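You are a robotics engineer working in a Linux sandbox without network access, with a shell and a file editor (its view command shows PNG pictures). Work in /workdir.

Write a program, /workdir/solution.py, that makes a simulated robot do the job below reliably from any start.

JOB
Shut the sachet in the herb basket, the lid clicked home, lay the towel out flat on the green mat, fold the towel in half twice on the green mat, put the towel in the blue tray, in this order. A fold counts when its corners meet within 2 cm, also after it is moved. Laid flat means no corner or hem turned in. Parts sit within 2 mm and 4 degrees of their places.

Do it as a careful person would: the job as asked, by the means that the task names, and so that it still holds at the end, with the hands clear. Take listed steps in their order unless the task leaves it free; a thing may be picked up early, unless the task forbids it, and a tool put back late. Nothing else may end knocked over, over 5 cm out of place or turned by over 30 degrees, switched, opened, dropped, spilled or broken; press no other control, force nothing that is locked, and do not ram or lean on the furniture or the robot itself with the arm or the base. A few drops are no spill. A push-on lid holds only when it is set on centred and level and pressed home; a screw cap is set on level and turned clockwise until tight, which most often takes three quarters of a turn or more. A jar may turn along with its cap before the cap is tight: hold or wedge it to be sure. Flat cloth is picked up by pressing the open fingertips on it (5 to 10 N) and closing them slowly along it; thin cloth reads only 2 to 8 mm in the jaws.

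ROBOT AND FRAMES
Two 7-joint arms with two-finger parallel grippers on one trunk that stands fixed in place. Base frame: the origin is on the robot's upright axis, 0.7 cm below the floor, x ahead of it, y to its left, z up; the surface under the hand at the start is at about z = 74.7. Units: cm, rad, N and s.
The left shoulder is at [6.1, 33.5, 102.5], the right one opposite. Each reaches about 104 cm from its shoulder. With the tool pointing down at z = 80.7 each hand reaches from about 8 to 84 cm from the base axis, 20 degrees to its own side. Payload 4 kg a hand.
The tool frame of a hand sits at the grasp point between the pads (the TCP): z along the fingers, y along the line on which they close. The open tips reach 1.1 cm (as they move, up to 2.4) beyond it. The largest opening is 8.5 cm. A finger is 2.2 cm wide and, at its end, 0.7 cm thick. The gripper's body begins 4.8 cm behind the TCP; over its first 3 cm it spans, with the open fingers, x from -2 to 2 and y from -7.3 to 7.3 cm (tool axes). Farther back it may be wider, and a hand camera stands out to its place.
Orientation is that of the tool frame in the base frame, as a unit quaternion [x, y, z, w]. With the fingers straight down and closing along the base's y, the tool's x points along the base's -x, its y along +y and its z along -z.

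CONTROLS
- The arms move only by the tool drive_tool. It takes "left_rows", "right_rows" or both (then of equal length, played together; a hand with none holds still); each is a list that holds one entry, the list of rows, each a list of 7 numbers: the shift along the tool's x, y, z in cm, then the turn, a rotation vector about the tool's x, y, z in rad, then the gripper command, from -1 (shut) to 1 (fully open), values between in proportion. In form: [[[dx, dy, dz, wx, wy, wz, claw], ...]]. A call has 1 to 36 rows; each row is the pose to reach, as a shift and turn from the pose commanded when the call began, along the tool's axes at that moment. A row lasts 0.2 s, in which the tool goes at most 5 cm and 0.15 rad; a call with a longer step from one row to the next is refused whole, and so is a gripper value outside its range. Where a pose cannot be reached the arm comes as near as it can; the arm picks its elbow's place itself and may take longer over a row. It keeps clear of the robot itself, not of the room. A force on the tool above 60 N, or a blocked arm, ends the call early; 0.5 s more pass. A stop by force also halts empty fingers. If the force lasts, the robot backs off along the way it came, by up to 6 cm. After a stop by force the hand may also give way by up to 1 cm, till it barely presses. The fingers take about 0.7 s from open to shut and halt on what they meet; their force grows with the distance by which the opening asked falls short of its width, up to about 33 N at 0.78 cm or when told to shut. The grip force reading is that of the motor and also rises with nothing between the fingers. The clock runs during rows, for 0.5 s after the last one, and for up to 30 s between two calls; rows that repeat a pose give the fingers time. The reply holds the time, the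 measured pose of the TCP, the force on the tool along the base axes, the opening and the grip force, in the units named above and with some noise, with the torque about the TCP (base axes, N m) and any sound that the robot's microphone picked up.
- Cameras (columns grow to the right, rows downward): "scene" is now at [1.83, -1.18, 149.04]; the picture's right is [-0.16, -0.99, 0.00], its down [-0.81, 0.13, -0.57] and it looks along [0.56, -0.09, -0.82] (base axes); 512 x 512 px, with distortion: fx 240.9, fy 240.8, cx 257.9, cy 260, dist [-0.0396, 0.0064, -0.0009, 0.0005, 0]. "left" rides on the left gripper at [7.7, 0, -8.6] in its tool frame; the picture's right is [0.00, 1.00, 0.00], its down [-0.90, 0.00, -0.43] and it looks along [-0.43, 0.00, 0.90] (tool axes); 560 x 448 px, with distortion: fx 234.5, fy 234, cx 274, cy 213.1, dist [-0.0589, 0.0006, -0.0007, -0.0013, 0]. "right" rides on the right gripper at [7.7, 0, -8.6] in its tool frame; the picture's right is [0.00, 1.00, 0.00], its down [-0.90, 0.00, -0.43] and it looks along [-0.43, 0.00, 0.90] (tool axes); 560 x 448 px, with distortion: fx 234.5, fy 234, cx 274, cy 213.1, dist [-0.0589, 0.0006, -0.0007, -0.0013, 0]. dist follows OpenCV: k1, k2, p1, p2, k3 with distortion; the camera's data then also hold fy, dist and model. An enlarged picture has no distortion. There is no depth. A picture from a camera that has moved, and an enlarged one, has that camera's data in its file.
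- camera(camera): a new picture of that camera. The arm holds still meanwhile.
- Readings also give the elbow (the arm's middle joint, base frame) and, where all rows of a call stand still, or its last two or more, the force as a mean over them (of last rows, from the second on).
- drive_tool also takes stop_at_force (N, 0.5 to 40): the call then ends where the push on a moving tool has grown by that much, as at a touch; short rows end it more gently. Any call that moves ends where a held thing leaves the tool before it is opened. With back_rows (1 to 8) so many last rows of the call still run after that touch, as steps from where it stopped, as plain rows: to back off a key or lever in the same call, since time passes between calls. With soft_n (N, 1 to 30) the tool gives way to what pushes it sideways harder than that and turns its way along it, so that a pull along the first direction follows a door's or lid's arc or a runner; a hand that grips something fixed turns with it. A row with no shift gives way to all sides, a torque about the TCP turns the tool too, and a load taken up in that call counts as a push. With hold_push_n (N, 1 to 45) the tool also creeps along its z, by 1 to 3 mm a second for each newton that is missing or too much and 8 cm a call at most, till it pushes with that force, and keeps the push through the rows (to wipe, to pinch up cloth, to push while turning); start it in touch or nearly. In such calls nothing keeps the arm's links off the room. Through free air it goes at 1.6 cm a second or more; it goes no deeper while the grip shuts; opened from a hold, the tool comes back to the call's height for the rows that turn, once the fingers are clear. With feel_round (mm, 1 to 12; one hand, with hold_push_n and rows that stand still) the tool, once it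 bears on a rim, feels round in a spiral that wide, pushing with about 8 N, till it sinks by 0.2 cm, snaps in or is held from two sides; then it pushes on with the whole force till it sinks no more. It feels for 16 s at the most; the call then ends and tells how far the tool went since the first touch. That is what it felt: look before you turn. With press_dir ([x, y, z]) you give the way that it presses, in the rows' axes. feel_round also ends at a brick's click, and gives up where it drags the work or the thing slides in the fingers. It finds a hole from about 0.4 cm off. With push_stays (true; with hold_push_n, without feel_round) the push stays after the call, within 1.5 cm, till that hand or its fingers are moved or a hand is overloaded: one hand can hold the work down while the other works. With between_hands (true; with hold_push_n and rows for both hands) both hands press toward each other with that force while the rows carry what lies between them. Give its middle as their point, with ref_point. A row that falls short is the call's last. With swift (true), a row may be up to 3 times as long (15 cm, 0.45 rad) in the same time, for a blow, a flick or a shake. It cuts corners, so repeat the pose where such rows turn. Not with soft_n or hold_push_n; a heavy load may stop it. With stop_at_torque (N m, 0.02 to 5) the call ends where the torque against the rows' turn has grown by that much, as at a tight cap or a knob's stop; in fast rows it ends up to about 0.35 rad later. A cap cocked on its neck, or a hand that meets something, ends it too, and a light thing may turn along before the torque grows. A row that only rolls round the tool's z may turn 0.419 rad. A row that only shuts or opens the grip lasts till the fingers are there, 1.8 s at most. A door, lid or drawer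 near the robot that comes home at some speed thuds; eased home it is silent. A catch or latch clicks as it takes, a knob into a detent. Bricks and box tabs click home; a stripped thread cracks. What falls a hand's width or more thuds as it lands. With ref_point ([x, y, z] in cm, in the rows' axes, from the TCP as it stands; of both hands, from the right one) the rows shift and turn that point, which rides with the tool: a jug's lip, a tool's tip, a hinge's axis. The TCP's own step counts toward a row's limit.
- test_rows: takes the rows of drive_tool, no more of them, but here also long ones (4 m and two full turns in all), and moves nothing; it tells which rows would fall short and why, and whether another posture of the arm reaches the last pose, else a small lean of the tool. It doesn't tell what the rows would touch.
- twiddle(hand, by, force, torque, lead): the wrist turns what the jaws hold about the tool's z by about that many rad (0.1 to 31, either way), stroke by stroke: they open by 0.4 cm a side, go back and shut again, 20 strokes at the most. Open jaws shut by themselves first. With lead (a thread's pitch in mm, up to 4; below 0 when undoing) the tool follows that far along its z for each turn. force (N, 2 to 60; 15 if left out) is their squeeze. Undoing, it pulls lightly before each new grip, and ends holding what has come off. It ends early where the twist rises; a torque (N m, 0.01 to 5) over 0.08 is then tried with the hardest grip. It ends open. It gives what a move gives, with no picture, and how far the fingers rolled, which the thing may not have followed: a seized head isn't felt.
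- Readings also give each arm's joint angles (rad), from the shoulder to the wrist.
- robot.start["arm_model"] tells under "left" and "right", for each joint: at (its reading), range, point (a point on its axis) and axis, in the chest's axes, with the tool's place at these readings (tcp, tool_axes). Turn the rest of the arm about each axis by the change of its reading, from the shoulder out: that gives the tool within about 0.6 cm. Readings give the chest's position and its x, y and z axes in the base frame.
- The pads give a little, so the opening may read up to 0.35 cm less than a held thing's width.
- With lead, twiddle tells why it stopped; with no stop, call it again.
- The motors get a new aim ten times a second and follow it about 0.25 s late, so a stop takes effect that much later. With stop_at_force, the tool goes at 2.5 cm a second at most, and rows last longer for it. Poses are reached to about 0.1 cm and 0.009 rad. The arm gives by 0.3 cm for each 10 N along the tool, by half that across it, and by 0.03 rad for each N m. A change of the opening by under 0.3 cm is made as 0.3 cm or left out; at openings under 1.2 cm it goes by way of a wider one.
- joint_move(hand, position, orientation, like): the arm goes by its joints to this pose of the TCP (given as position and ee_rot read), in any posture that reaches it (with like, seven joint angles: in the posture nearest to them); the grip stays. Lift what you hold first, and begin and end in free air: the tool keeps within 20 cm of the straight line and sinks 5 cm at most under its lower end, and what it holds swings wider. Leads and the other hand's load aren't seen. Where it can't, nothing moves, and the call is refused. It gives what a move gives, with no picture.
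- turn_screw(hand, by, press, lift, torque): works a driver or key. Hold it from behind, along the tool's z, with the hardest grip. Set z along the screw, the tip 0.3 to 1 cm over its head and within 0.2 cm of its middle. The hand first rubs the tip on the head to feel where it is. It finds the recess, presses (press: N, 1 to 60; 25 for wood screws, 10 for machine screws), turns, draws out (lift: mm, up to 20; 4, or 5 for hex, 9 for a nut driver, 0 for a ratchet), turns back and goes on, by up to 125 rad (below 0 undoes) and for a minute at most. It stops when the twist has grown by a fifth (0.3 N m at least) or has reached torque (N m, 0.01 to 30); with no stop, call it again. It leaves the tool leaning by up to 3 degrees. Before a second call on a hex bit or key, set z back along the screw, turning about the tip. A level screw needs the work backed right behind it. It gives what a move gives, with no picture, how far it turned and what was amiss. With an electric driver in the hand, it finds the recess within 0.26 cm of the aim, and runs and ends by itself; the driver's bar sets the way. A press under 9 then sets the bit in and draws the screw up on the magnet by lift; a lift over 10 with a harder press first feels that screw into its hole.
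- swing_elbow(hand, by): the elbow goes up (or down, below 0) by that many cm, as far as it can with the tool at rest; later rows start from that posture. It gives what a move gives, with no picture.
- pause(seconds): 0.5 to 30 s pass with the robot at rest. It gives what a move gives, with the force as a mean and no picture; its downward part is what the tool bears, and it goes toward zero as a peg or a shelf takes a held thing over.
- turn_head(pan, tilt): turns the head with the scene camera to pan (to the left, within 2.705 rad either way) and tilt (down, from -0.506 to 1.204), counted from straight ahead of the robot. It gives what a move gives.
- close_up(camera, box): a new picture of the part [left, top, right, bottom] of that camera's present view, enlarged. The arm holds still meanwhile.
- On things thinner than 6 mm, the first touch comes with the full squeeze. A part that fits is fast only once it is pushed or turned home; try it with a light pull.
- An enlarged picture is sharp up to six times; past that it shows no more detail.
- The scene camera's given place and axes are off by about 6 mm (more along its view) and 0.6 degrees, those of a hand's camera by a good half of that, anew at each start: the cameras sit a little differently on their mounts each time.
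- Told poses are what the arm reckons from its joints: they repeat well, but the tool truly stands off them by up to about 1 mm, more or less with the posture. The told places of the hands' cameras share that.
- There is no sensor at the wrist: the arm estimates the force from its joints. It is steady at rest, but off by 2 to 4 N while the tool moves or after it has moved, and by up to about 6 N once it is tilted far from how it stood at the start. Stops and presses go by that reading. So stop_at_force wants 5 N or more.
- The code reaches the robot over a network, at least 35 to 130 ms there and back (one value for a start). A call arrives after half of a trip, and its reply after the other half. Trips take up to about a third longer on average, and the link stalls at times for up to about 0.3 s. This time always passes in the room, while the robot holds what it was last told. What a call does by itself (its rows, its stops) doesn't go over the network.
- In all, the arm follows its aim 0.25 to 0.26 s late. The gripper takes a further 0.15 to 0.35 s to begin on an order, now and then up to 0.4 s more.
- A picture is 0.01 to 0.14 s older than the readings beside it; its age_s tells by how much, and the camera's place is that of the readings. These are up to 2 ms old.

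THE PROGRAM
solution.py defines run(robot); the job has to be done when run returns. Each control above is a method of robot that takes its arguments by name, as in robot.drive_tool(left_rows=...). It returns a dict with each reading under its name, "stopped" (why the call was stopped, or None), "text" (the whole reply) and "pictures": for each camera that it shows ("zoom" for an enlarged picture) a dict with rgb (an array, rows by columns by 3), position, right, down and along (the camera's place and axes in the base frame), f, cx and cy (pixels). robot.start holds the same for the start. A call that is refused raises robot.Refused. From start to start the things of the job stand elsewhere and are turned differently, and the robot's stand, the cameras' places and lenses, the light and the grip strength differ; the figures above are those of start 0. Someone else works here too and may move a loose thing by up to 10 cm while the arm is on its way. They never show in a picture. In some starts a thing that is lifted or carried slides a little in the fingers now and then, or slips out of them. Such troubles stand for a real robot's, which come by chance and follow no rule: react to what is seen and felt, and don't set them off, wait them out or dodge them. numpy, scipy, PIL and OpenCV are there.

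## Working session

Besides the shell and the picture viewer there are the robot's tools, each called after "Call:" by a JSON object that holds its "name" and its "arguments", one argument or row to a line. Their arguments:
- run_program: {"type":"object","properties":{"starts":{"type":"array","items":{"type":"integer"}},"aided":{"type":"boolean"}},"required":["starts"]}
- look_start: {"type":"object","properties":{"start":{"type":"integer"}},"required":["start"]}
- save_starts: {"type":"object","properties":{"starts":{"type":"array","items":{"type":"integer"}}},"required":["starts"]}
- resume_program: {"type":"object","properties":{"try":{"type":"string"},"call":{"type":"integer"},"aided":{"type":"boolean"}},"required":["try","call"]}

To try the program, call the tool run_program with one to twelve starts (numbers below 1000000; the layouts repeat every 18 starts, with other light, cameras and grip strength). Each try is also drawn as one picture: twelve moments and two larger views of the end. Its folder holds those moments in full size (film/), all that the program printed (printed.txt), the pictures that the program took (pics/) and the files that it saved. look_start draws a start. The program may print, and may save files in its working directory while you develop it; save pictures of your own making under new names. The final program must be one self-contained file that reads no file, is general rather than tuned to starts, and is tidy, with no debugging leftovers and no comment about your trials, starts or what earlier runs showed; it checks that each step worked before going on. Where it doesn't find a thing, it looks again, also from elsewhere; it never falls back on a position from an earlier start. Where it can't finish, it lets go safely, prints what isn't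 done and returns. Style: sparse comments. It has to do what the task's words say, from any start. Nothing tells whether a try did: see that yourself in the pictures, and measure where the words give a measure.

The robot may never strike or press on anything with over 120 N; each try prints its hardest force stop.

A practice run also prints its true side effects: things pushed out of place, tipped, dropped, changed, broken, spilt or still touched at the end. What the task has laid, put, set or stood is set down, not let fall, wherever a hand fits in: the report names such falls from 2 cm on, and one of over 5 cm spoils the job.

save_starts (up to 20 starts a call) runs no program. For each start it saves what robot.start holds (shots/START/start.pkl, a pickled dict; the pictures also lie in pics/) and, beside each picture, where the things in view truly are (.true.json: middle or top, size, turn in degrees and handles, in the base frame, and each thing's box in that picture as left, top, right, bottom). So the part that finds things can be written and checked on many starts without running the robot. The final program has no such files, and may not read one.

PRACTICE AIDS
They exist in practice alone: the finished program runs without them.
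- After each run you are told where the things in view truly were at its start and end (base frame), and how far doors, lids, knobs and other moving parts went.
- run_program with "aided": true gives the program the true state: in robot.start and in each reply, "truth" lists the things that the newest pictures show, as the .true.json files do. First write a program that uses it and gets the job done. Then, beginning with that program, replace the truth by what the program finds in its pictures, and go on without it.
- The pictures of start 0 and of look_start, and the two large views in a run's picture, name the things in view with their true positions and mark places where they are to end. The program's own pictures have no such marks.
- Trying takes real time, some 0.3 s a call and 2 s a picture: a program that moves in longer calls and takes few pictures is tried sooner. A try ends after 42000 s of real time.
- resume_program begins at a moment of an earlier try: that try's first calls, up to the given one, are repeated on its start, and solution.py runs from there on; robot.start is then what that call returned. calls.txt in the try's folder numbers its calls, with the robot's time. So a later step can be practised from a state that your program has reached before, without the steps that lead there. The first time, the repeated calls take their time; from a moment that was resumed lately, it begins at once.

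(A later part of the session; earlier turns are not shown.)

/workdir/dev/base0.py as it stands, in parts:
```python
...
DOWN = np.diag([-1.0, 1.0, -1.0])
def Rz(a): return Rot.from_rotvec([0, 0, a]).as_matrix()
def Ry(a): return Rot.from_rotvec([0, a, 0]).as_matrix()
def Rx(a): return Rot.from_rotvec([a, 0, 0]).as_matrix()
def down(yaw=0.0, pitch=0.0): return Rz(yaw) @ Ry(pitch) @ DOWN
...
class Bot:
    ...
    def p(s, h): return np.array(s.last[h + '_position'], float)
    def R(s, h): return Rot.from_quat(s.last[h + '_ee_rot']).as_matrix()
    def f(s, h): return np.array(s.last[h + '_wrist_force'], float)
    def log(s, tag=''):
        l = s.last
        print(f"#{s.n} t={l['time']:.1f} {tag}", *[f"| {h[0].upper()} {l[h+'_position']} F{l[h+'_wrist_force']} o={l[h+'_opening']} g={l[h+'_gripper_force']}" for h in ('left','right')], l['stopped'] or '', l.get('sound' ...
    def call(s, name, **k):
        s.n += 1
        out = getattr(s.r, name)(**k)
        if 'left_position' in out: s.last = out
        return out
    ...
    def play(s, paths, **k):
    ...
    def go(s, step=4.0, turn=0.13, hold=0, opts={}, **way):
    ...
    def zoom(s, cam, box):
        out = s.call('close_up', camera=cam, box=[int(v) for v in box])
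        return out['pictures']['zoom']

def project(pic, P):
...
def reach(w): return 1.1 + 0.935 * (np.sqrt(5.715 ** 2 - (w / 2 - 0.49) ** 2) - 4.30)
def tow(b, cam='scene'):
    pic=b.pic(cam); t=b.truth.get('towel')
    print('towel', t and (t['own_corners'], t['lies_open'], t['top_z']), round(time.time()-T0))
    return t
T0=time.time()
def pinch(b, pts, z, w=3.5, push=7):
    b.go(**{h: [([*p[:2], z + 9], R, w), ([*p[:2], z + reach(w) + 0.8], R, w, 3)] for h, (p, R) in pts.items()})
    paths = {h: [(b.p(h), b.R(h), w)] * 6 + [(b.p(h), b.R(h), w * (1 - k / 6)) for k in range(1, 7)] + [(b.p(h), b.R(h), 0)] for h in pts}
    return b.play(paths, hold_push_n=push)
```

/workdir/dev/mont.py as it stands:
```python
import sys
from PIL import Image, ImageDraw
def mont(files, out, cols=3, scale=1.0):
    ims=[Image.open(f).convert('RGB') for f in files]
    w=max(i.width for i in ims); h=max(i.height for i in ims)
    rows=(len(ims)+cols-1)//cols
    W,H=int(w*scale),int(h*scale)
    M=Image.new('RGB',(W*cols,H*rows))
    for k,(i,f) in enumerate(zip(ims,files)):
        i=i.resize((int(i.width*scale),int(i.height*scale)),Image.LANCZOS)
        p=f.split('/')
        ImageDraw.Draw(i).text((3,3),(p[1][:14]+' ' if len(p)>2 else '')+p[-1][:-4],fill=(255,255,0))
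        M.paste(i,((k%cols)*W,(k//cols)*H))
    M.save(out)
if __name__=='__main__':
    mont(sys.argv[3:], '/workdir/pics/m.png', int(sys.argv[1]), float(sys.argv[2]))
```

```bash
cd /workdir; d=$(ls -d runs/* | tail -1); cat $d/printed.txt | cut -c1-250; python3 dev/mont.py 4 0.8 $(ls $d/pics/*.png | tail -n +4)
```

```text
#1 t=2.4  | L [41.64, 21.32, 77.76] F[-1.6, -0.8, 2.5] o=3.53 g=0.0 | R [48.64, -39.66, 106.09] F[0.2, 0.9, 0.2] o=8.51 g=0.1  
#2 t=10.7  | L [41.81, 21.25, 77.45] F[-1.1, -0.6, 6.9] o=0.61 g=5.6 | R [48.63, -39.66, 106.09] F[0.1, 0.9, 0.2] o=8.51 g=0.1  
time: 10.7
left_position: [41.81, 21.25, 77.45]
left_ee_rot: [-0.22, 0.976, -0.003, 0.0]
left_wrist_force: [-1.1, -0.6, 6.9]
left_mean force: [-0.93, -0.69, 6.4]
left_torque: [-0.12, -0.02, -0.11]
left_opening: 0.61
left_gripper_force: 5.6
left_joint angles: [0.099, 0.642, -0.291, 2.079, 0.379, 0.468, 2.021]
left_elbow: [31.0, 31.12, 136.3]
right_position: [48.63, -39.66, 106.09]
right_ee_rot: [0.0, 1.0, 0.0, 0.001]
right_wrist_force: [0.1, 0.9, 0.2]
right_mean force: [0.05, 0.95, 0.21]
right_torque: [-0.01, 0.12, 0.06]
right_opening: 8.51
right_gripper_force: 0.1
right_joint angles: [0.599, 0.445, 1.169, 1.487, -0.41, 1.477, -2.571]
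right_elbow: [21.91, -23.22, 140.19]
left joints allow a turn about the tool's z of: [1.745, -6.283]
chest position: [-0.01, -0.01, 102.48]
chest axes: [[1.0, 0.0, 0.0001], [0.0, 1.0, 0.0001], [-0.0001, -0.0001, 1.0]]
head pan, tilt: [-0.157, 0.963]
towel ([[62.6, 17.8, 77.7], [58.8, 6.2, 75.0], [58.5, 8.0, 76.2], [41.5, 21.9, 74.8]], 0.26, 81.0) 45
#4 t=11.9  | L [41.65, 21.35, 83.13] F[-1.1, 1.4, -0.5] o=0.57 g=5.5 | R [48.64, -39.65, 106.08] F[-0.3, 1.2, 0.0] o=8.51 g=0.0  
towel ([[62.6, 17.8, 77.7], [58.8, 6.2, 75.0], [58.5, 8.0, 76.3], [41.4, 21.9, 79.8]], 0.27, 82.0) 51
#6 t=13.7  | L [48.01, 14.92, 104.7] F[0.0, -1.0, -0.3] o=0.57 g=6.0 | R [48.64, -39.65, 106.09] F[-0.4, 1.0, 0.3] o=8.51 g=0.0  
towel ([[62.7, 18.8, 77.6], [58.0, 6.0, 75.0], [49.8, 10.5, 79.7], [47.8, 15.5, 101.3]], 0.23, 103.5) 58
#8 t=15.9  | L [47.97, 14.99, 124.17] F[-0.6, -0.5, -1.1] o=0.57 g=5.9 | R [48.64, -39.66, 106.09] F[-0.4, 0.9, 0.2] o=8.51 g=0.1  
towel ([[52.9, 25.8, 87.2], [44.8, 13.2, 75.0], [51.0, 8.6, 100.0], [47.7, 15.5, 120.8]], 0.13, 122.9) 68
towel ([[50.1, 24.9, 86.8], [45.7, 13.7, 75.0], [50.4, 10.1, 99.6], [47.7, 15.5, 120.8]], 0.13, 122.9) 74
Traceback (most recent call last):
  File "solution.py", line 108, in run
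    l,tp,r,bt=t['box']
              ~^^^^^^^
KeyError: 'box'
```

View /workdir/pics/m.png

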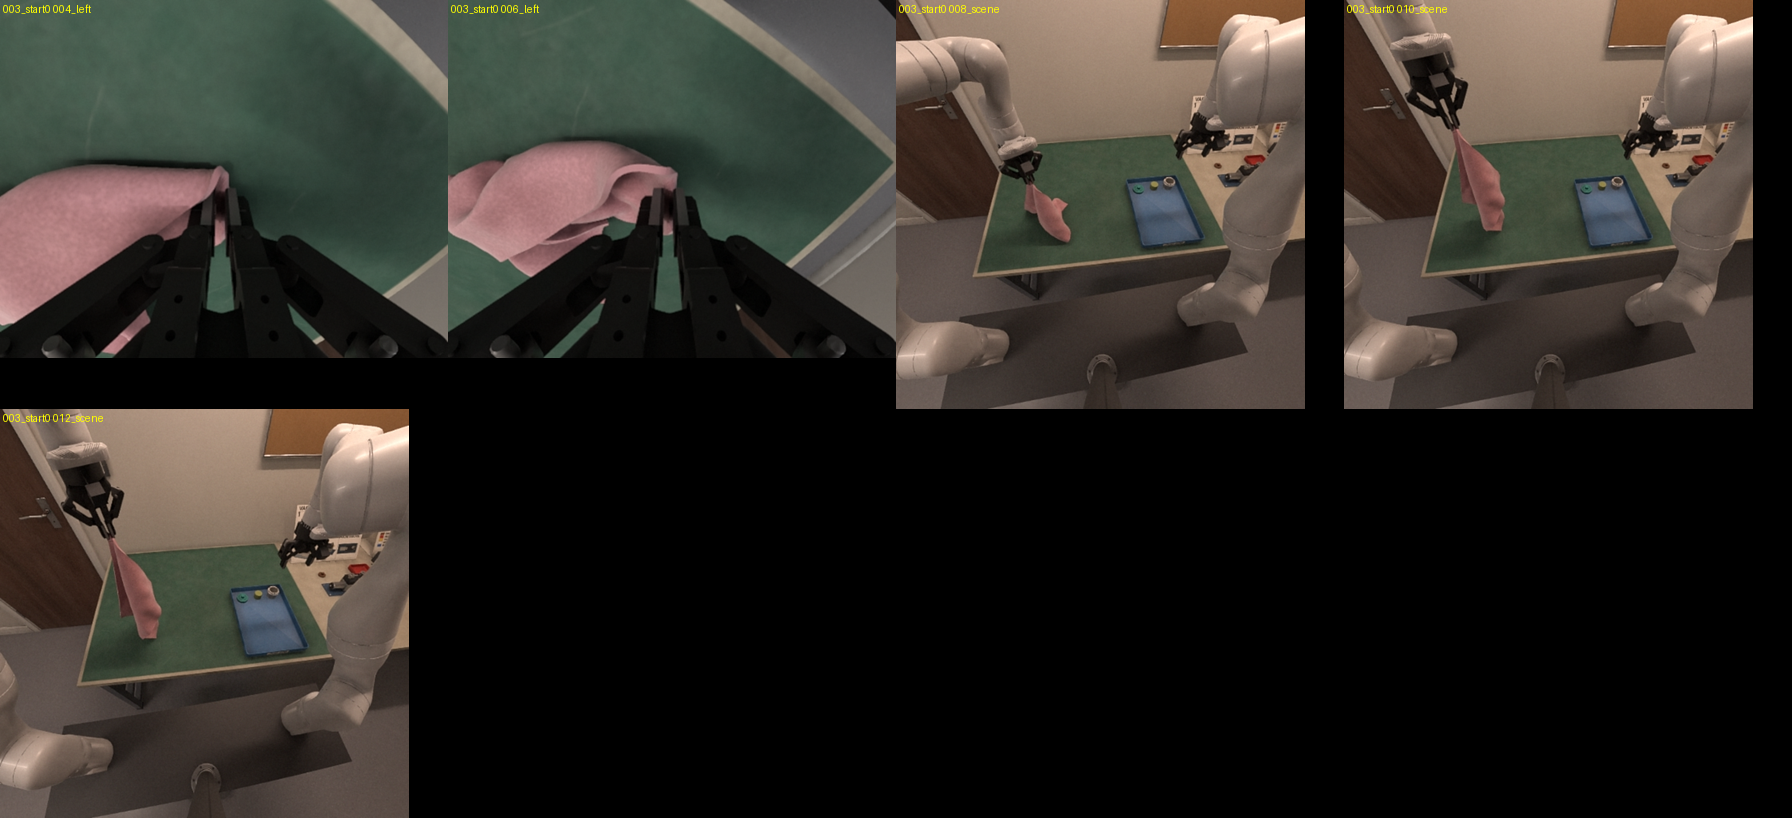

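```bash
cd /workdir; cat >> dev/base0.py <<'E'
def shot(b, c=None, r=70):
    pic=b.pic('scene'); t=b.truth.get('towel')
    print('towel', t and (t['own_corners'], t['lies_open'], t['top_z']), round(time.time()-T0))
    u,v=project(pic, t['centre'] if c is None else c)[0]
    b.zoom('scene',[max(u-r,0),max(v-r,0),u+r,v+r])
    return t
E
cat > dev/e3.py <<'E'
def run(robot):
    b = Bot(robot)
    z=74.7
    b.go(left=([52,-8,z+54],))
    shot(b,r=90)
    b.go(left=[([52,-6,z+46],),([52,12,z+24],),([52,36,z+6],)])
    t=shot(b,r=90)
    c=np.array(t['own_corners'][1])
    out=pinch(b, {'right': (c+[0,1.5,0], down(0))}, z)
    tow(b,'right')
    b.go(left=([42,34,z+30],down(0)), right=([42,-8,z+30],down(0)))
    shot(b,r=100)
    for i in range(4):
        b.go(left=(b.p('left')+[0,.5,0],), right=(b.p('right')-[0,.5,0],), hold=2)
    shot(b,r=100)
    l,r=b.p('left'),b.p('right')
    W=[[0,0,-6],[10,0,-18],[22,0,-25]]
    b.go(left=[(l+w,) for w in W], right=[(r+w,) for w in W])
    shot(b,r=90)
E
cat dev/base0.py dev/e3.py > solution.py
cat > dev/show.sh <<'E'
#!/bin/bash
# show.sh cols scale pattern
cd /workdir; d=$(ls -d runs/* | tail -1); python3 dev/mont.py $1 $2 $(ls $d/pics/*.png | grep -v /000_ | grep -E "$3"); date
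E
chmod +x dev/show.sh
```

```text
(no output)
```

Call:
{"name": "resume_program", "arguments": {
  "try": "003_start0",
  "call": 10,
  "aided": true
}}

```text
start 0: the program ran to its end; ended at 40 s after 21 calls; force stops 0; side effects: face towel is still touched; picture: runs/004_start0/film.png
truly, at the start (base frame, cm): herb sachet middle [60.9, -36.9, 76.7], turned -93.0 degrees; basket lid middle [61.1, -29.1, 76.5], turned -93.0 degrees; towel middle [52.4, 12.3, 77.1], its own corners [[62.6, 17.8, 77.7], [58.8, 6.2, 75.0], [58.5, 8.2, 75.6], [40.7, 23.3, 75.0]], 26% lying open; green mat top [67.2, -9.9, 74.7], turned -93.0 degrees; return tray top [48.0, -36.0, 75.1], turned -93.0 degrees; blue tray middle [48.0, -36.0, 76.5], turned -93.0 degrees; herb basket middle [60.8, -44.3, 77.3], turned -93.0 degrees
truly, at the end (base frame, cm): herb sachet middle [60.9, -36.9, 76.7], turned -93.0 degrees; basket lid middle [61.1, -29.1, 76.5], turned -93.0 degrees; towel middle [52.5, 28.9, 75.8], its own corners [[46.3, 29.4, 75.0], [50.1, 6.7, 75.1], [37.6, 35.8, 75.7], [64.0, 36.8, 76.6]], 48% lying open; return tray top [48.0, -36.0, 75.1], turned -93.0 degrees; blue tray middle [48.0, -36.0, 76.5], turned -93.0 degrees; herb basket middle [60.8, -44.3, 77.3], turned -93.0 degrees
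#1 t=19.5  | L [48.08, 14.05, 124.4] F[-0.8, 0.7, 0.9] o=0.57 g=5.5 | R [48.64, -39.66, 106.09] F[-0.5, 0.7, 0.4] o=8.51 g=0.1  
towel ([[46.6, 22.2, 86.9], [47.2, 10.9, 75.2], [50.4, 8.5, 99.8], [47.9, 14.6, 121.0]], 0.12, 123.1) 64
#4 t=20.6  | L [48.62, 10.71, 123.76] F[-0.1, -1.0, -0.5] o=0.57 g=5.0 | R [48.64, -39.65, 106.09] F[-0.4, 0.5, -0.2] o=8.51 g=0.2  
towel ([[50.7, 17.6, 85.9], [47.6, 5.9, 75.0], [53.0, 3.3, 100.0], [48.4, 11.2, 120.4]], 0.14, 122.4) 69
#7 t=24.9  | L [48.62, 10.7, 123.76] F[0.8, -2.0, 0.9] o=0.57 g=5.5 | R [47.42, 5.13, 84.61] F[-2.0, -1.8, 0.3] o=3.5 g=0.0  
#8 t=28.5  | L [48.62, 10.7, 123.75] F[0.9, -2.1, 0.9] o=0.57 g=4.3 | R [47.49, 5.13, 81.49] F[-2.3, -0.2, 1.3] o=0.0 g=26.3  
towel ([[45.0, 17.8, 86.4], [52.3, 5.7, 75.0], [46.3, 9.1, 95.8], [48.4, 11.2, 120.3]], 0.13, 122.1) 97
#10 t=31.3  | L [42.02, 34.03, 104.62] F[0.0, -2.1, 0.1] o=0.53 g=4.3 | R [41.86, -8.06, 104.66] F[-1.1, -0.4, -0.5] o=0.0 g=26.5  
towel ([[45.2, 28.4, 75.2], [51.2, 5.9, 75.1], [28.6, 33.2, 78.6], [42.0, 34.8, 101.2]], 0.34, 103.1) 106
#13 t=32.5  | L [42.03, 34.49, 104.7] F[-0.2, 0.6, 1.3] o=0.53 g=4.7 | R [41.88, -8.5, 104.65] F[-1.7, 0.5, 0.3] o=0.0 g=26.0  
#14 t=33.7  | L [42.03, 34.99, 104.68] F[0.8, -0.5, 1.6] o=0.53 g=4.2 | R [41.89, -9.05, 104.61] F[-1.9, 1.2, -0.4] o=0.0 g=26.3  
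#15 t=34.8  | L [42.01, 35.56, 104.69] F[0.6, -1.5, -0.4] o=0.53 g=4.4 | R [41.91, -9.5, 104.6] F[-2.3, 0.1, 1.3] o=0.0 g=26.9  
#16 t=36.0  | L [41.99, 36.05, 104.63] F[0.1, -0.2, -0.5] o=0.53 g=4.3 | R [41.95, -10.02, 104.61] F[-1.7, -0.2, -0.7] o=0.0 g=26.5  
towel ([[44.8, 28.5, 75.2], [51.2, 6.3, 75.1], [29.8, 39.2, 78.1], [42.0, 36.8, 101.2]], 0.37, 103.1) 118
#19 t=39.4  | L [64.01, 35.96, 79.71] F[-1.5, 0.2, 0.4] o=0.53 g=4.5 | R [63.9, -10.0, 79.75] F[-0.2, -0.3, 1.1] o=0.0 g=26.3  
towel ([[46.3, 29.4, 75.0], [50.1, 6.7, 75.1], [37.6, 35.8, 75.7], [64.0, 36.8, 76.6]], 0.48, 79.6) 131
```

```bash
/workdir/dev/show.sh 3 0.9 'zoom|right'
```

```text
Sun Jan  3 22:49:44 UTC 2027
```

View /workdir/pics/m.png

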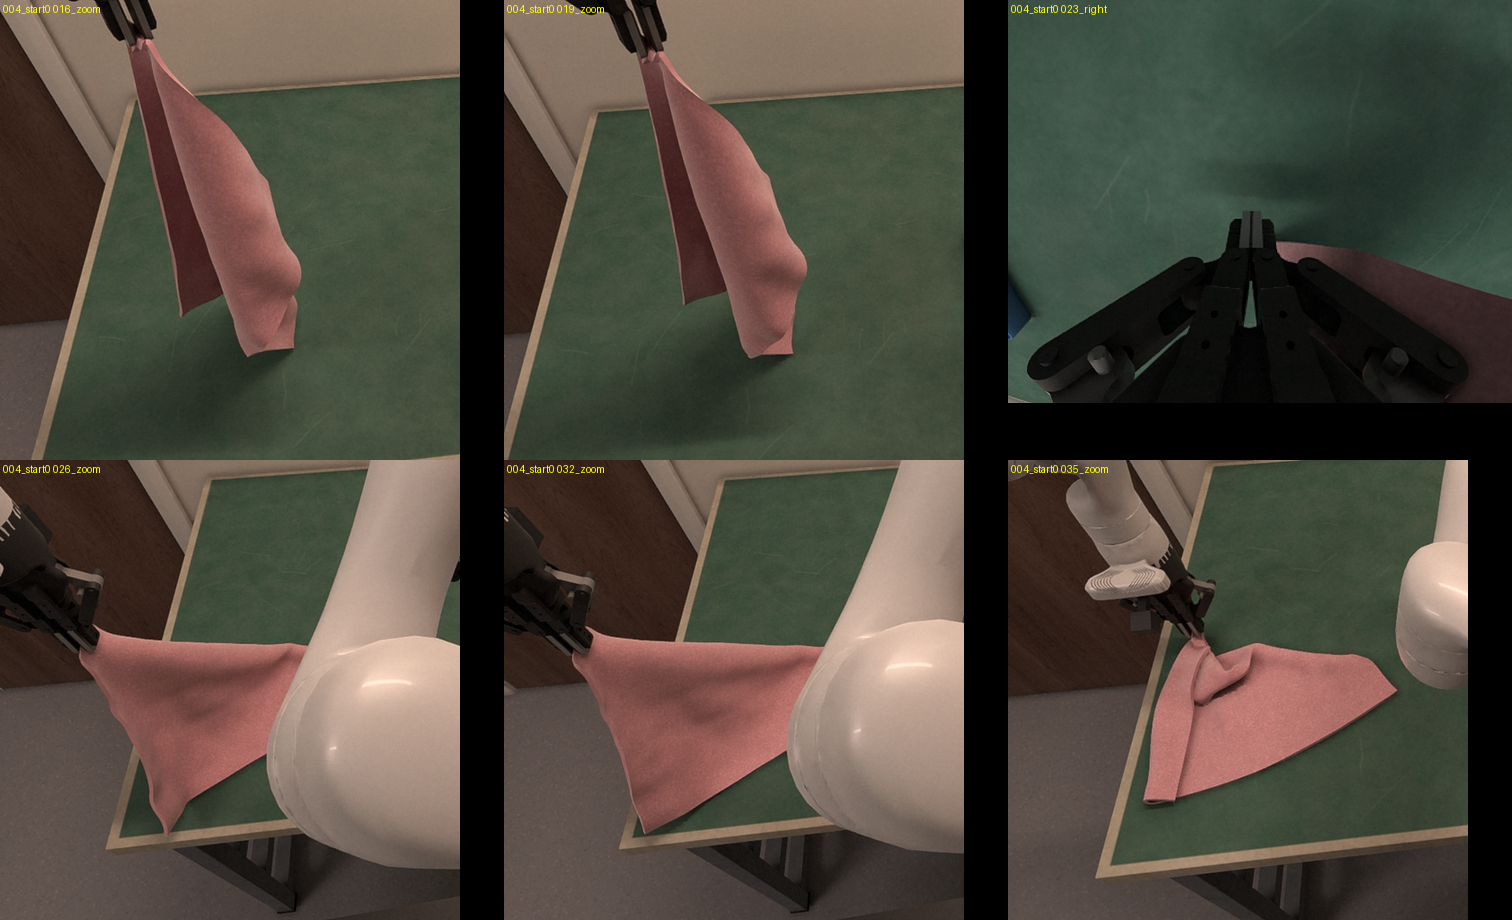

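```bash
cd /workdir; python3 - <<'E'
s=open('dev/base0.py').read()
s=s.replace("""l['stopped'] or '', l.get('sound',''))""","""l['stopped'] or '', *[x for x in l['text'].split('\\n') if not x.startswith(('left_','right_','time','chest','head','left joints','right joints','truth'))])""")
s+='''
def home(b):
    for h,sg in (('left',1),('right',-1)):
        b.call('joint_move', hand=h, position=[40,sg*38,105], orientation=[float(v) for v in Rot.from_matrix(down(np.pi)).as_quat()], like=[0,0.3,0,1.5,0,1.3,0])
        print(b.last[h+'_joint angles'], b.last[h+'_elbow']); b.log()
def pinch2(b, pts, z, w=3.5, depth=0.1, n=2):
    b.go(**{h: [([*p[:2], z + 11], R, w), ([*p[:2], z + reach(w) + 1.2], R, w, 3), ([*p[:2], z + reach(w) +0.3- depth], R, w, 3)] for h, (p, R) in pts.items()})
    paths = {h: [(b.p(h)-[0,0,0.02*max(0,b.f(h)[2])], b.R(h), ww) for ww in ([w/2+.2,0] if n==2 else [0])] for h in pts}
    return b.play(paths)
PI=np.pi
'''
open('dev/base0.py','w').write(s)
E
cat > dev/e4.py <<'E'
def run(robot):
    b = Bot(robot)
    T = {t['name']: t for t in robot.start['truth']}
    z=T['green mat']['top'][2]
    home(b)
    shot(b)
    c=np.array(T['towel']['own_corners'][3])
    d=np.array([0.45,-0.9,0])
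    out=pinch2(b, {'left': (c+d*2.2, down(PI+0.45))}, z)
    tow(b,'left')
    b.go(left=[([48,12,z+30],down(PI,0.3)),([52,-5,z+50],down(PI-.6,0.7))],hold=2)
    shot(b,r=90)
    b.go(left=[([52,-3,z+44],),([52,14,z+24],down(PI-.3,0.2)),([52,36,z+6],down(PI))])
    t=shot(b,r=90)
    c=np.array(t['own_corners'][1])
    out=pinch2(b, {'right': (c+[0,1.5,0], down(PI))}, z)
    tow(b,'right')
    b.go(left=([42,31,z+30],down(PI)), right=([42,-8,z+30],down(PI)))
    shot(b,r=100)
    for i in range(7):
        b.go(left=(b.p('left')+[0,.7,0],), right=(b.p('right')-[0,.7,0],), hold=2)
        if b.f('right')[1]-b.f('left')[1]>14: break
    shot(b,r=100)
    l,r=b.p('left')-[0,1,0],b.p('right')+[0,1,0]
    W=[[0,0,-6],[10,0,-18],[22,0,-25]]
    b.go(left=[(l+w,) for w in W], right=[(r+w,) for w in W])
    shot(b,r=90)
E
cat dev/base0.py dev/e4.py > solution.py
```

```text
(no output)
```

Call:
{"name": "run_program", "arguments": {
  "starts": [0],
  "aided": true
}}

```text
start 0: the program ran to its end; ended at 50 s after 31 calls; force stops 0; side effects: face towel is still touched; picture: runs/005_start0/film.png
truly, at the start (base frame, cm): herb sachet middle [60.9, -36.9, 76.7], turned -93.0 degrees; basket lid middle [61.1, -29.1, 76.5], turned -93.0 degrees; towel middle [52.4, 12.3, 77.1], its own corners [[62.6, 17.8, 77.7], [58.8, 6.2, 75.0], [58.5, 8.2, 75.6], [40.7, 23.3, 75.0]], 26% lying open; green mat top [67.2, -9.9, 74.7], turned -93.0 degrees; return tray top [48.0, -36.0, 75.1], turned -93.0 degrees; blue tray middle [48.0, -36.0, 76.5], turned -93.0 degrees; herb basket middle [60.8, -44.3, 77.3], turned -93.0 degrees
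truly, at the end (base frame, cm): herb sachet middle [60.9, -36.9, 76.7], turned -93.0 degrees; basket lid middle [61.1, -29.1, 76.5], turned -93.0 degrees; towel middle [59.3, 11.7, 75.7], its own corners [[47.5, 6.2, 75.0], [64.1, -11.8, 76.9], [42.6, 18.6, 75.2], [64.0, 35.4, 76.2]], 57% lying open; green mat top [67.2, -9.9, 74.7], turned -93.0 degrees; return tray top [48.0, -36.0, 75.1], turned -93.0 degrees; blue tray middle [48.0, -36.0, 76.5], turned -93.0 degrees; herb basket middle [60.8, -44.3, 77.3], turned -93.0 degrees
.8 | R [39.99, -38.0, 105.0] F[-1.2, -1.0, -0.5] o=8.51 g=0.2 
towel ([[62.6, 17.8, 77.7], [58.8, 6.2, 75.0], [58.5, 8.0, 76.2], [41.6, 21.8, 74.8]], 0.26, 81.0) 33
#8 t=26.4  | L [51.97, -4.93, 124.28] F[-1.7, 1.2, 0.8] o=0.34 g=32.8 | R [40.01, -37.99, 105.0] F[-0.8, -1.0, -0.1] o=8.51 g=0.1 
towel ([[51.1, -0.1, 89.3], [56.6, -10.3, 76.5], [49.3, -5.0, 96.0], [54.1, -5.7, 121.6]], 0.12, 124.3) 51
#11 t=30.4  | L [52.15, 36.02, 80.73] F[0.2, -0.4, 0.0] o=0.34 g=32.6 | R [40.01, -38.0, 105.0] F[-1.5, -0.3, -1.2] o=8.51 g=0.1 
towel ([[53.3, 14.5, 75.0], [60.8, -9.4, 75.0], [32.5, 17.7, 75.1], [52.1, 36.6, 77.2]], 0.79, 79.3) 75
#14 t=34.5  | L [52.11, 36.0, 80.78] F[1.0, 0.1, 0.9] o=0.34 g=33.1 | R [60.69, -7.97, 77.25] F[-2.4, -1.8, 7.2] o=3.53 g=0.9 
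#15 t=37.0  | L [52.12, 36.0, 80.78] F[0.9, 0.2, 0.8] o=0.34 g=33.2 | R [60.71, -7.77, 77.33] F[-1.6, 0.6, 6.6] o=0.42 g=32.3 
towel ([[53.3, 14.3, 75.0], [60.8, -7.8, 75.0], [32.6, 17.7, 75.1], [52.1, 36.6, 77.2]], 0.78, 79.3) 115
#17 t=39.4  | L [42.03, 30.87, 104.72] F[1.0, 0.0, 0.9] o=0.34 g=32.9 | R [41.97, -7.97, 104.21] F[-0.8, 0.3, -1.2] o=0.42 g=33.4 
towel ([[44.4, 5.0, 78.9], [42.0, -8.1, 101.9], [31.5, 19.3, 80.1], [42.0, 31.4, 101.2]], 0.4, 103.2) 132
#20 t=40.7  | L [42.0, 31.57, 104.67] F[0.4, -1.0, 1.3] o=0.34 g=33.0 | R [42.03, -8.65, 104.21] F[-1.4, 1.5, -0.5] o=0.42 g=33.5 
#21 t=41.9  | L [41.99, 32.2, 104.67] F[1.3, -2.2, 0.7] o=0.34 g=32.9 | R [42.01, -9.37, 104.25] F[-1.0, -0.2, -0.3] o=0.42 g=32.9 
#22 t=43.0  | L [42.0, 32.93, 104.66] F[-0.1, -0.5, 1.3] o=0.34 g=32.8 | R [41.94, -10.05, 104.24] F[-1.6, 0.3, -1.3] o=0.42 g=33.2 
#23 t=44.1  | L [41.96, 33.62, 104.65] F[0.1, -1.8, 0.7] o=0.34 g=32.8 | R [41.99, -10.69, 104.29] F[-0.7, 1.7, 0.3] o=0.42 g=32.7 
#24 t=45.3  | L [41.99, 34.31, 104.67] F[-1.5, -2.4, 0.4] o=0.34 g=32.7 | R [41.99, -11.41, 104.19] F[-1.1, 1.1, -0.1] o=0.42 g=33.2 
#25 t=46.5  | L [42.0, 35.06, 104.65] F[-0.6, -4.0, 1.9] o=0.34 g=33.0 | R [42.0, -12.14, 104.28] F[0.5, 2.0, -0.2] o=0.42 g=32.3 
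#26 t=47.6  | L [42.01, 35.7, 104.7] F[-0.5, -3.5, 0.4] o=0.34 g=32.9 | R [41.96, -12.8, 104.24] F[-0.8, 2.6, -0.5] o=0.42 g=32.8 
towel ([[44.5, 5.9, 82.7], [42.0, -12.9, 101.9], [36.6, 17.5, 83.1], [41.9, 36.3, 101.1]], 0.32, 103.2) 188
#29 t=50.4  | L [64.1, 34.82, 79.75] F[-1.5, -1.1, -0.2] o=0.34 g=32.7 | R [64.0, -11.79, 79.17] F[-2.1, 1.1, 0.2] o=0.42 g=33.0 
towel ([[47.5, 6.2, 75.0], [64.1, -11.8, 76.9], [42.6, 18.6, 75.2], [64.0, 35.4, 76.2]], 0.57, 78.2) 211
```

```bash
/workdir/dev/show.sh 3 0.9 'zoom|right|left|00._scene'
```

```text
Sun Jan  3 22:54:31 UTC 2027
```

View /workdir/pics/m.png

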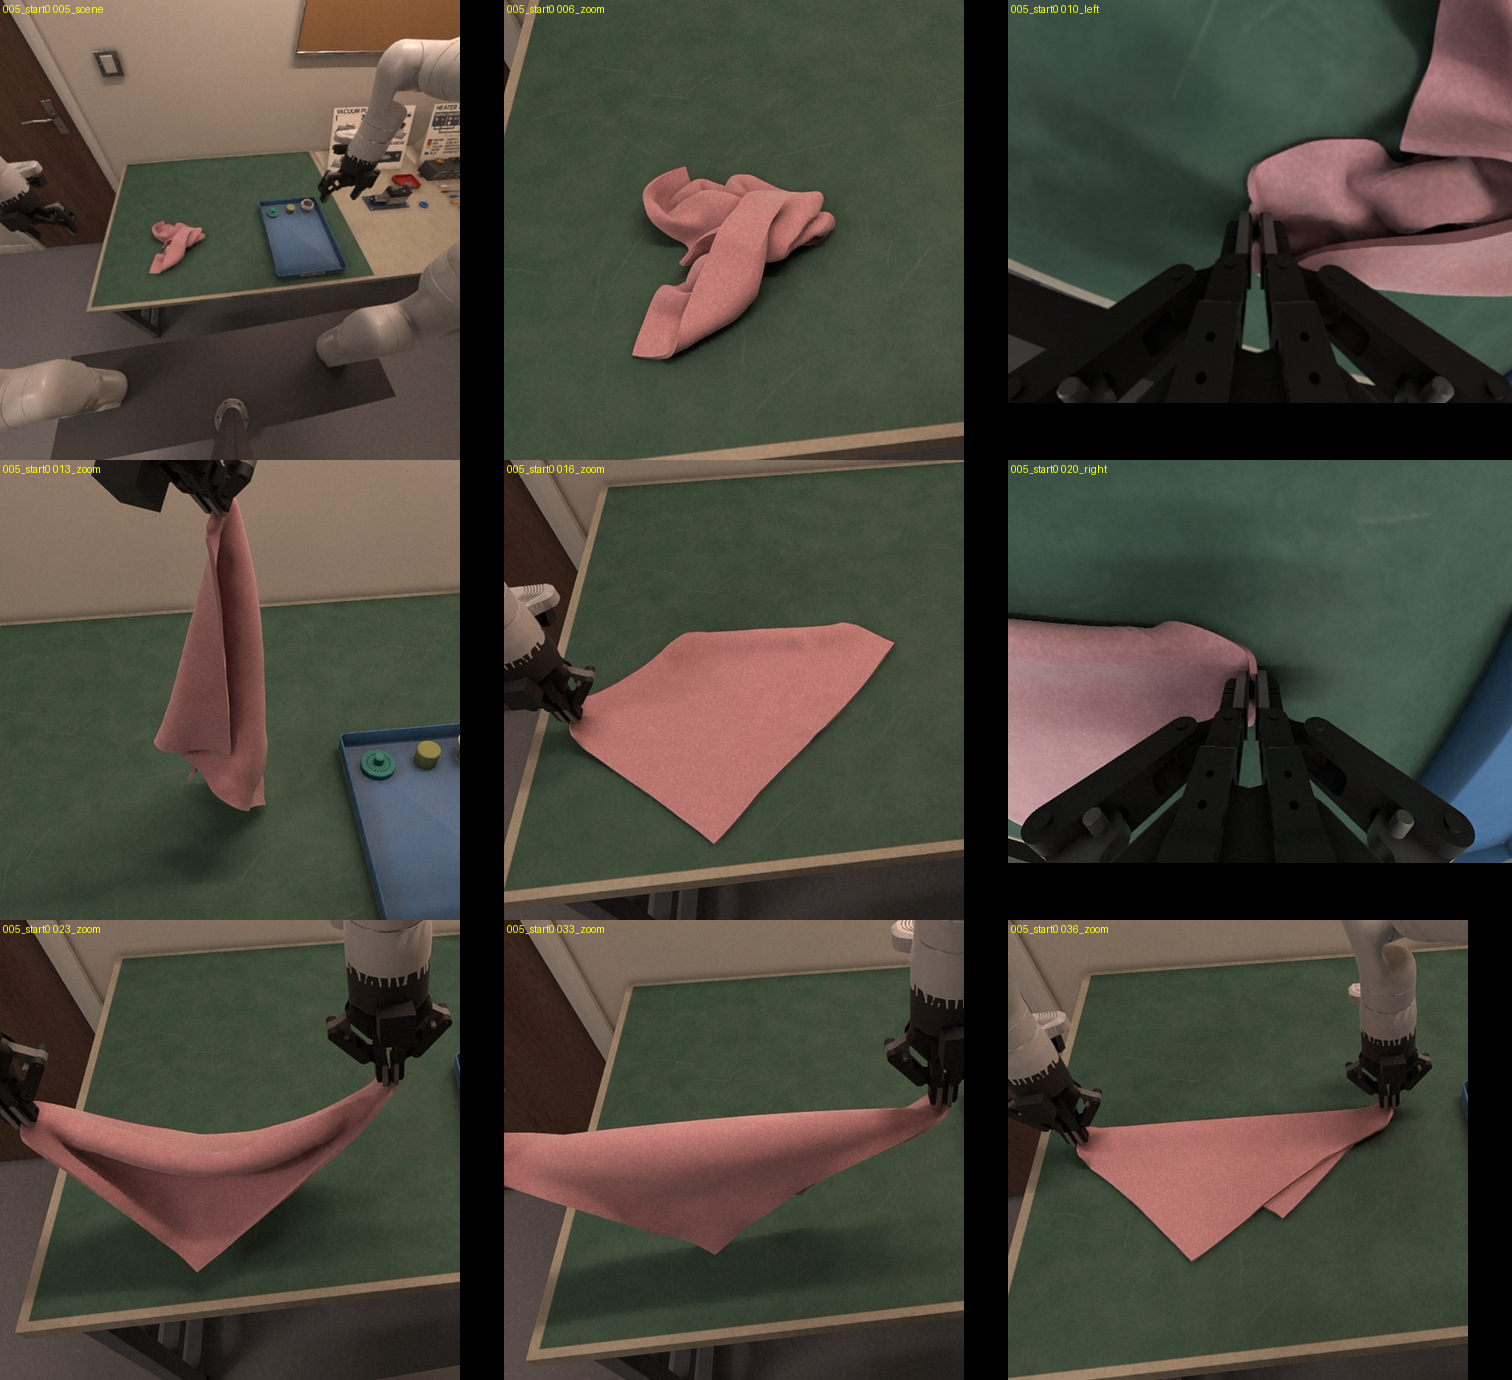

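```bash
cd /workdir; head -12 runs/005_start0/printed.txt | cut -c1-260; cat >> dev/base0.py <<'E'
def unit(v): v=np.array(v,float); return v/np.linalg.norm(v)
def camto(d, tilt=0.0, roll=0.0):
    """tool down, camera side towards d"""
    return Rz(np.arctan2(d[1],d[0])+PI)@Rx(roll)@Ry(tilt)@DOWN
def P(p,z): return np.array([p[0],p[1],z],float)
E
cat > dev/e5.py <<'E'
def run(robot):
    b = Bot(robot)
    z=74.7
    b.go(left=[(None,None,3.5),(b.p('left')+[0,0,8],)])
    t=shot(b,r=80)
    C=np.array(t['own_corners'])[:,:2]
    e=unit(C[2]-C[1]); n=np.array([e[1],-e[0]])
    pinch2(b, {'left': (C[2]-e*1.5+n*1.4, camto(e)), 'right': (C[1]+e*1.5+n*1.4, camto(-e))}, z)
    tow(b,'right');tow(b,'left')
    D=np.linalg.norm(b.p('left')-b.p('right'))/2
    b.go(left=[(b.p('left')+[0,0,10],),([64,10+D,z+35],camto([0,1]))], right=[(b.p('right')+[0,0,10],),([64,10-D,z+35],camto([0,-1],0.3))])
    shot(b,r=100)
    W=[(63,28),(54,15),(42,6),(37,3.2)]
    b.go(left=[([x,10+D,z+h],) for x,h in W], right=[([x,10-D,z+h],camto([0,-1],0.01*h-.03)) for x,h in W],step=3)
    shot(b,r=80)
    b.go(left=[(None,None,3.5),(b.p('left')+[-2,0,8],),([40,38,105],)],right=[(None,None,3.5),(b.p('right')+[-2,0,8],),([40,-30,105],)])
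    shot(b,r=80)
E
cat dev/base0.py dev/e5.py > solution.py
```

```text
[-0.093, 0.096, 0.065, 1.745, -0.007, 1.302, 0.161] [10.0, 33.88, 144.41]
#1 t=7.2  | L [40.01, 37.99, 105.0] F[-1.2, 0.1, 0.5] o=8.51 g=0.0 | R [48.64, -39.66, 106.09] F[-0.6, 0.3, 0.5] o=8.51 g=0.1 
[-0.038, 0.091, 0.127, 1.752, -0.016, 1.295, 0.169] [9.89, -33.7, 144.39]
#2 t=15.8  | L [40.02, 37.98, 105.0] F[-0.2, 0.2, -0.1] o=8.51 g=0.0 | R [40.0, -37.99, 105.02] F[-0.8, -1.2, -0.3] o=8.51 g=0.0 
towel ([[62.6, 17.8, 77.7], [58.8, 6.2, 75.0], [58.5, 8.2, 75.6], [40.7, 23.3, 75.0]], 0.26, 81.3) 12
#5 t=19.2  | L [41.81, 21.32, 77.37] F[1.2, 0.0, 4.5] o=3.57 g=0.2 | R [40.0, -37.98, 105.0] F[-1.2, -0.9, -0.3] o=8.51 g=0.0 
#6 t=22.4  | L [41.95, 21.29, 77.45] F[-0.4, 0.8, 7.6] o=0.46 g=32.8 | R [39.99, -38.0, 105.0] F[-1.2, -1.0, -0.5] o=8.51 g=0.2 
towel ([[62.6, 17.8, 77.7], [58.8, 6.2, 75.0], [58.5, 8.0, 76.2], [41.6, 21.8, 74.8]], 0.26, 81.0) 33
#8 t=26.4  | L [51.97, -4.93, 124.28] F[-1.7, 1.2, 0.8] o=0.34 g=32.8 | R [40.01, -37.99, 105.0] F[-0.8, -1.0, -0.1] o=8.51 g=0.1 
towel ([[51.1, -0.1, 89.3], [56.6, -10.3, 76.5], [49.3, -5.0, 96.0], [54.1, -5.7, 121.6]], 0.12, 124.3) 51
#11 t=30.4  | L [52.15, 36.02, 80.73] F[0.2, -0.4, 0.0] o=0.34 g=32.6 | R [40.01, -38.0, 105.0] F[-1.5, -0.3, -1.2] o=8.51 g=0.1 
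towel ([[53.3, 14.5, 75.0], [60.8, -9.4, 75.0], [32.5, 17.7, 75.1], [52.1, 36.6, 77.2]], 0.79, 79.3) 75
```

Call:
{"name": "resume_program", "arguments": {
  "try": "005_start0",
  "call": 13,
  "aided": true
}}

```text
start 0: the program ran to its end; ended at 51 s after 16 calls; force stops 0; side effects: none; picture: runs/006_start0/film.png
truly, at the start (base frame, cm): herb sachet middle [60.9, -36.9, 76.7], turned -93.0 degrees; basket lid middle [61.1, -29.1, 76.5], turned -93.0 degrees; towel middle [52.4, 12.3, 77.1], its own corners [[62.6, 17.8, 77.7], [58.8, 6.2, 75.0], [58.5, 8.2, 75.6], [40.7, 23.3, 75.0]], 26% lying open; green mat top [67.2, -9.9, 74.7], turned -93.0 degrees; return tray top [48.0, -36.0, 75.1], turned -93.0 degrees; blue tray middle [48.0, -36.0, 76.5], turned -93.0 degrees; herb basket middle [60.8, -44.3, 77.3], turned -93.0 degrees
truly, at the end (base frame, cm): herb sachet middle [60.9, -36.9, 76.7], turned -93.0 degrees; basket lid middle [61.1, -29.1, 76.5], turned -93.0 degrees; towel middle [49.1, 9.8, 75.1], its own corners [[57.9, -10.0, 75.0], [34.9, -9.7, 75.0], [34.5, 29.3, 75.0], [57.7, 29.6, 75.0]], 88% lying open; green mat top [67.2, -9.9, 74.7], turned -93.0 degrees; return tray top [48.0, -36.0, 75.1], turned -93.0 degrees; blue tray middle [48.0, -36.0, 76.5], turned -93.0 degrees; herb basket middle [60.8, -44.3, 77.3], turned -93.0 degrees
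#1 t=32.3  | L [52.08, 35.99, 88.81] F[0.4, -0.9, -0.9] o=3.57 g=0.0 | R [39.99, -37.96, 105.0] F[-2.3, -1.2, -1.0] o=8.51 g=0.0 
towel ([[53.3, 14.5, 75.0], [60.8, -9.4, 75.0], [32.5, 17.7, 75.1], [52.5, 39.3, 75.0]], 0.79, 77.4) 78
#4 t=38.0  | L [34.45, 17.75, 77.31] F[-1.9, 1.2, 6.2] o=3.57 g=0.2 | R [60.66, -7.46, 77.23] F[-1.3, 1.5, 6.1] o=3.53 g=0.3 
#5 t=40.3  | L [34.64, 17.8, 77.4] F[0.9, 2.4, 9.0] o=0.42 g=33.3 | R [60.77, -7.31, 77.33] F[-0.8, 0.4, 6.8] o=0.42 g=32.5 
towel ([[53.3, 14.4, 75.0], [61.8, -8.3, 74.9], [33.6, 18.7, 75.1], [51.2, 38.8, 75.1]], 0.78, 77.4) 91
towel ([[53.3, 14.4, 75.0], [61.8, -8.3, 74.9], [33.6, 18.7, 75.1], [51.2, 38.8, 75.1]], 0.78, 77.4) 92
#8 t=43.4  | L [61.0, 26.96, 107.03] F[0.8, -0.4, -0.3] o=0.42 g=32.8 | R [63.34, -8.04, 105.41] F[-1.9, -0.4, 0.4] o=0.42 g=32.8  right hand out of reach, approached as far as the arm can: row 12 (row 12: joint 6 at its end (1 is at the shoulder); short by 1.6 cm and 0.052 rad)
towel ([[58.0, -8.2, 77.1], [63.5, -10.0, 103.4], [60.8, 28.4, 104.7], [65.4, 29.6, 78.4]], 0.18, 106.0) 104
#11 t=47.2  | L [36.96, 28.14, 78.01] F[0.0, 0.7, 0.4] o=0.42 g=32.9 | R [36.94, -8.31, 77.82] F[-0.6, -1.1, 0.4] o=0.42 g=32.8 
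towel ([[57.9, -10.0, 75.0], [36.8, -9.6, 75.3], [36.8, 29.5, 75.7], [57.7, 29.6, 75.0]], 0.86, 76.9) 120
#14 t=50.9  | L [40.17, 37.98, 104.97] F[-0.5, 0.5, 1.4] o=3.53 g=0.1 | R [40.06, -30.03, 105.0] F[-1.4, 0.3, -1.4] o=3.5 g=0.1 
towel ([[57.9, -10.0, 75.0], [34.9, -9.7, 75.0], [34.5, 29.3, 75.0], [57.7, 29.6, 75.0]], 0.88, 76.5) 126
```

```bash
/workdir/dev/show.sh 3 0.9 'zoom|right|left|00._scene'
```

```text
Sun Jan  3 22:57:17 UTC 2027
```

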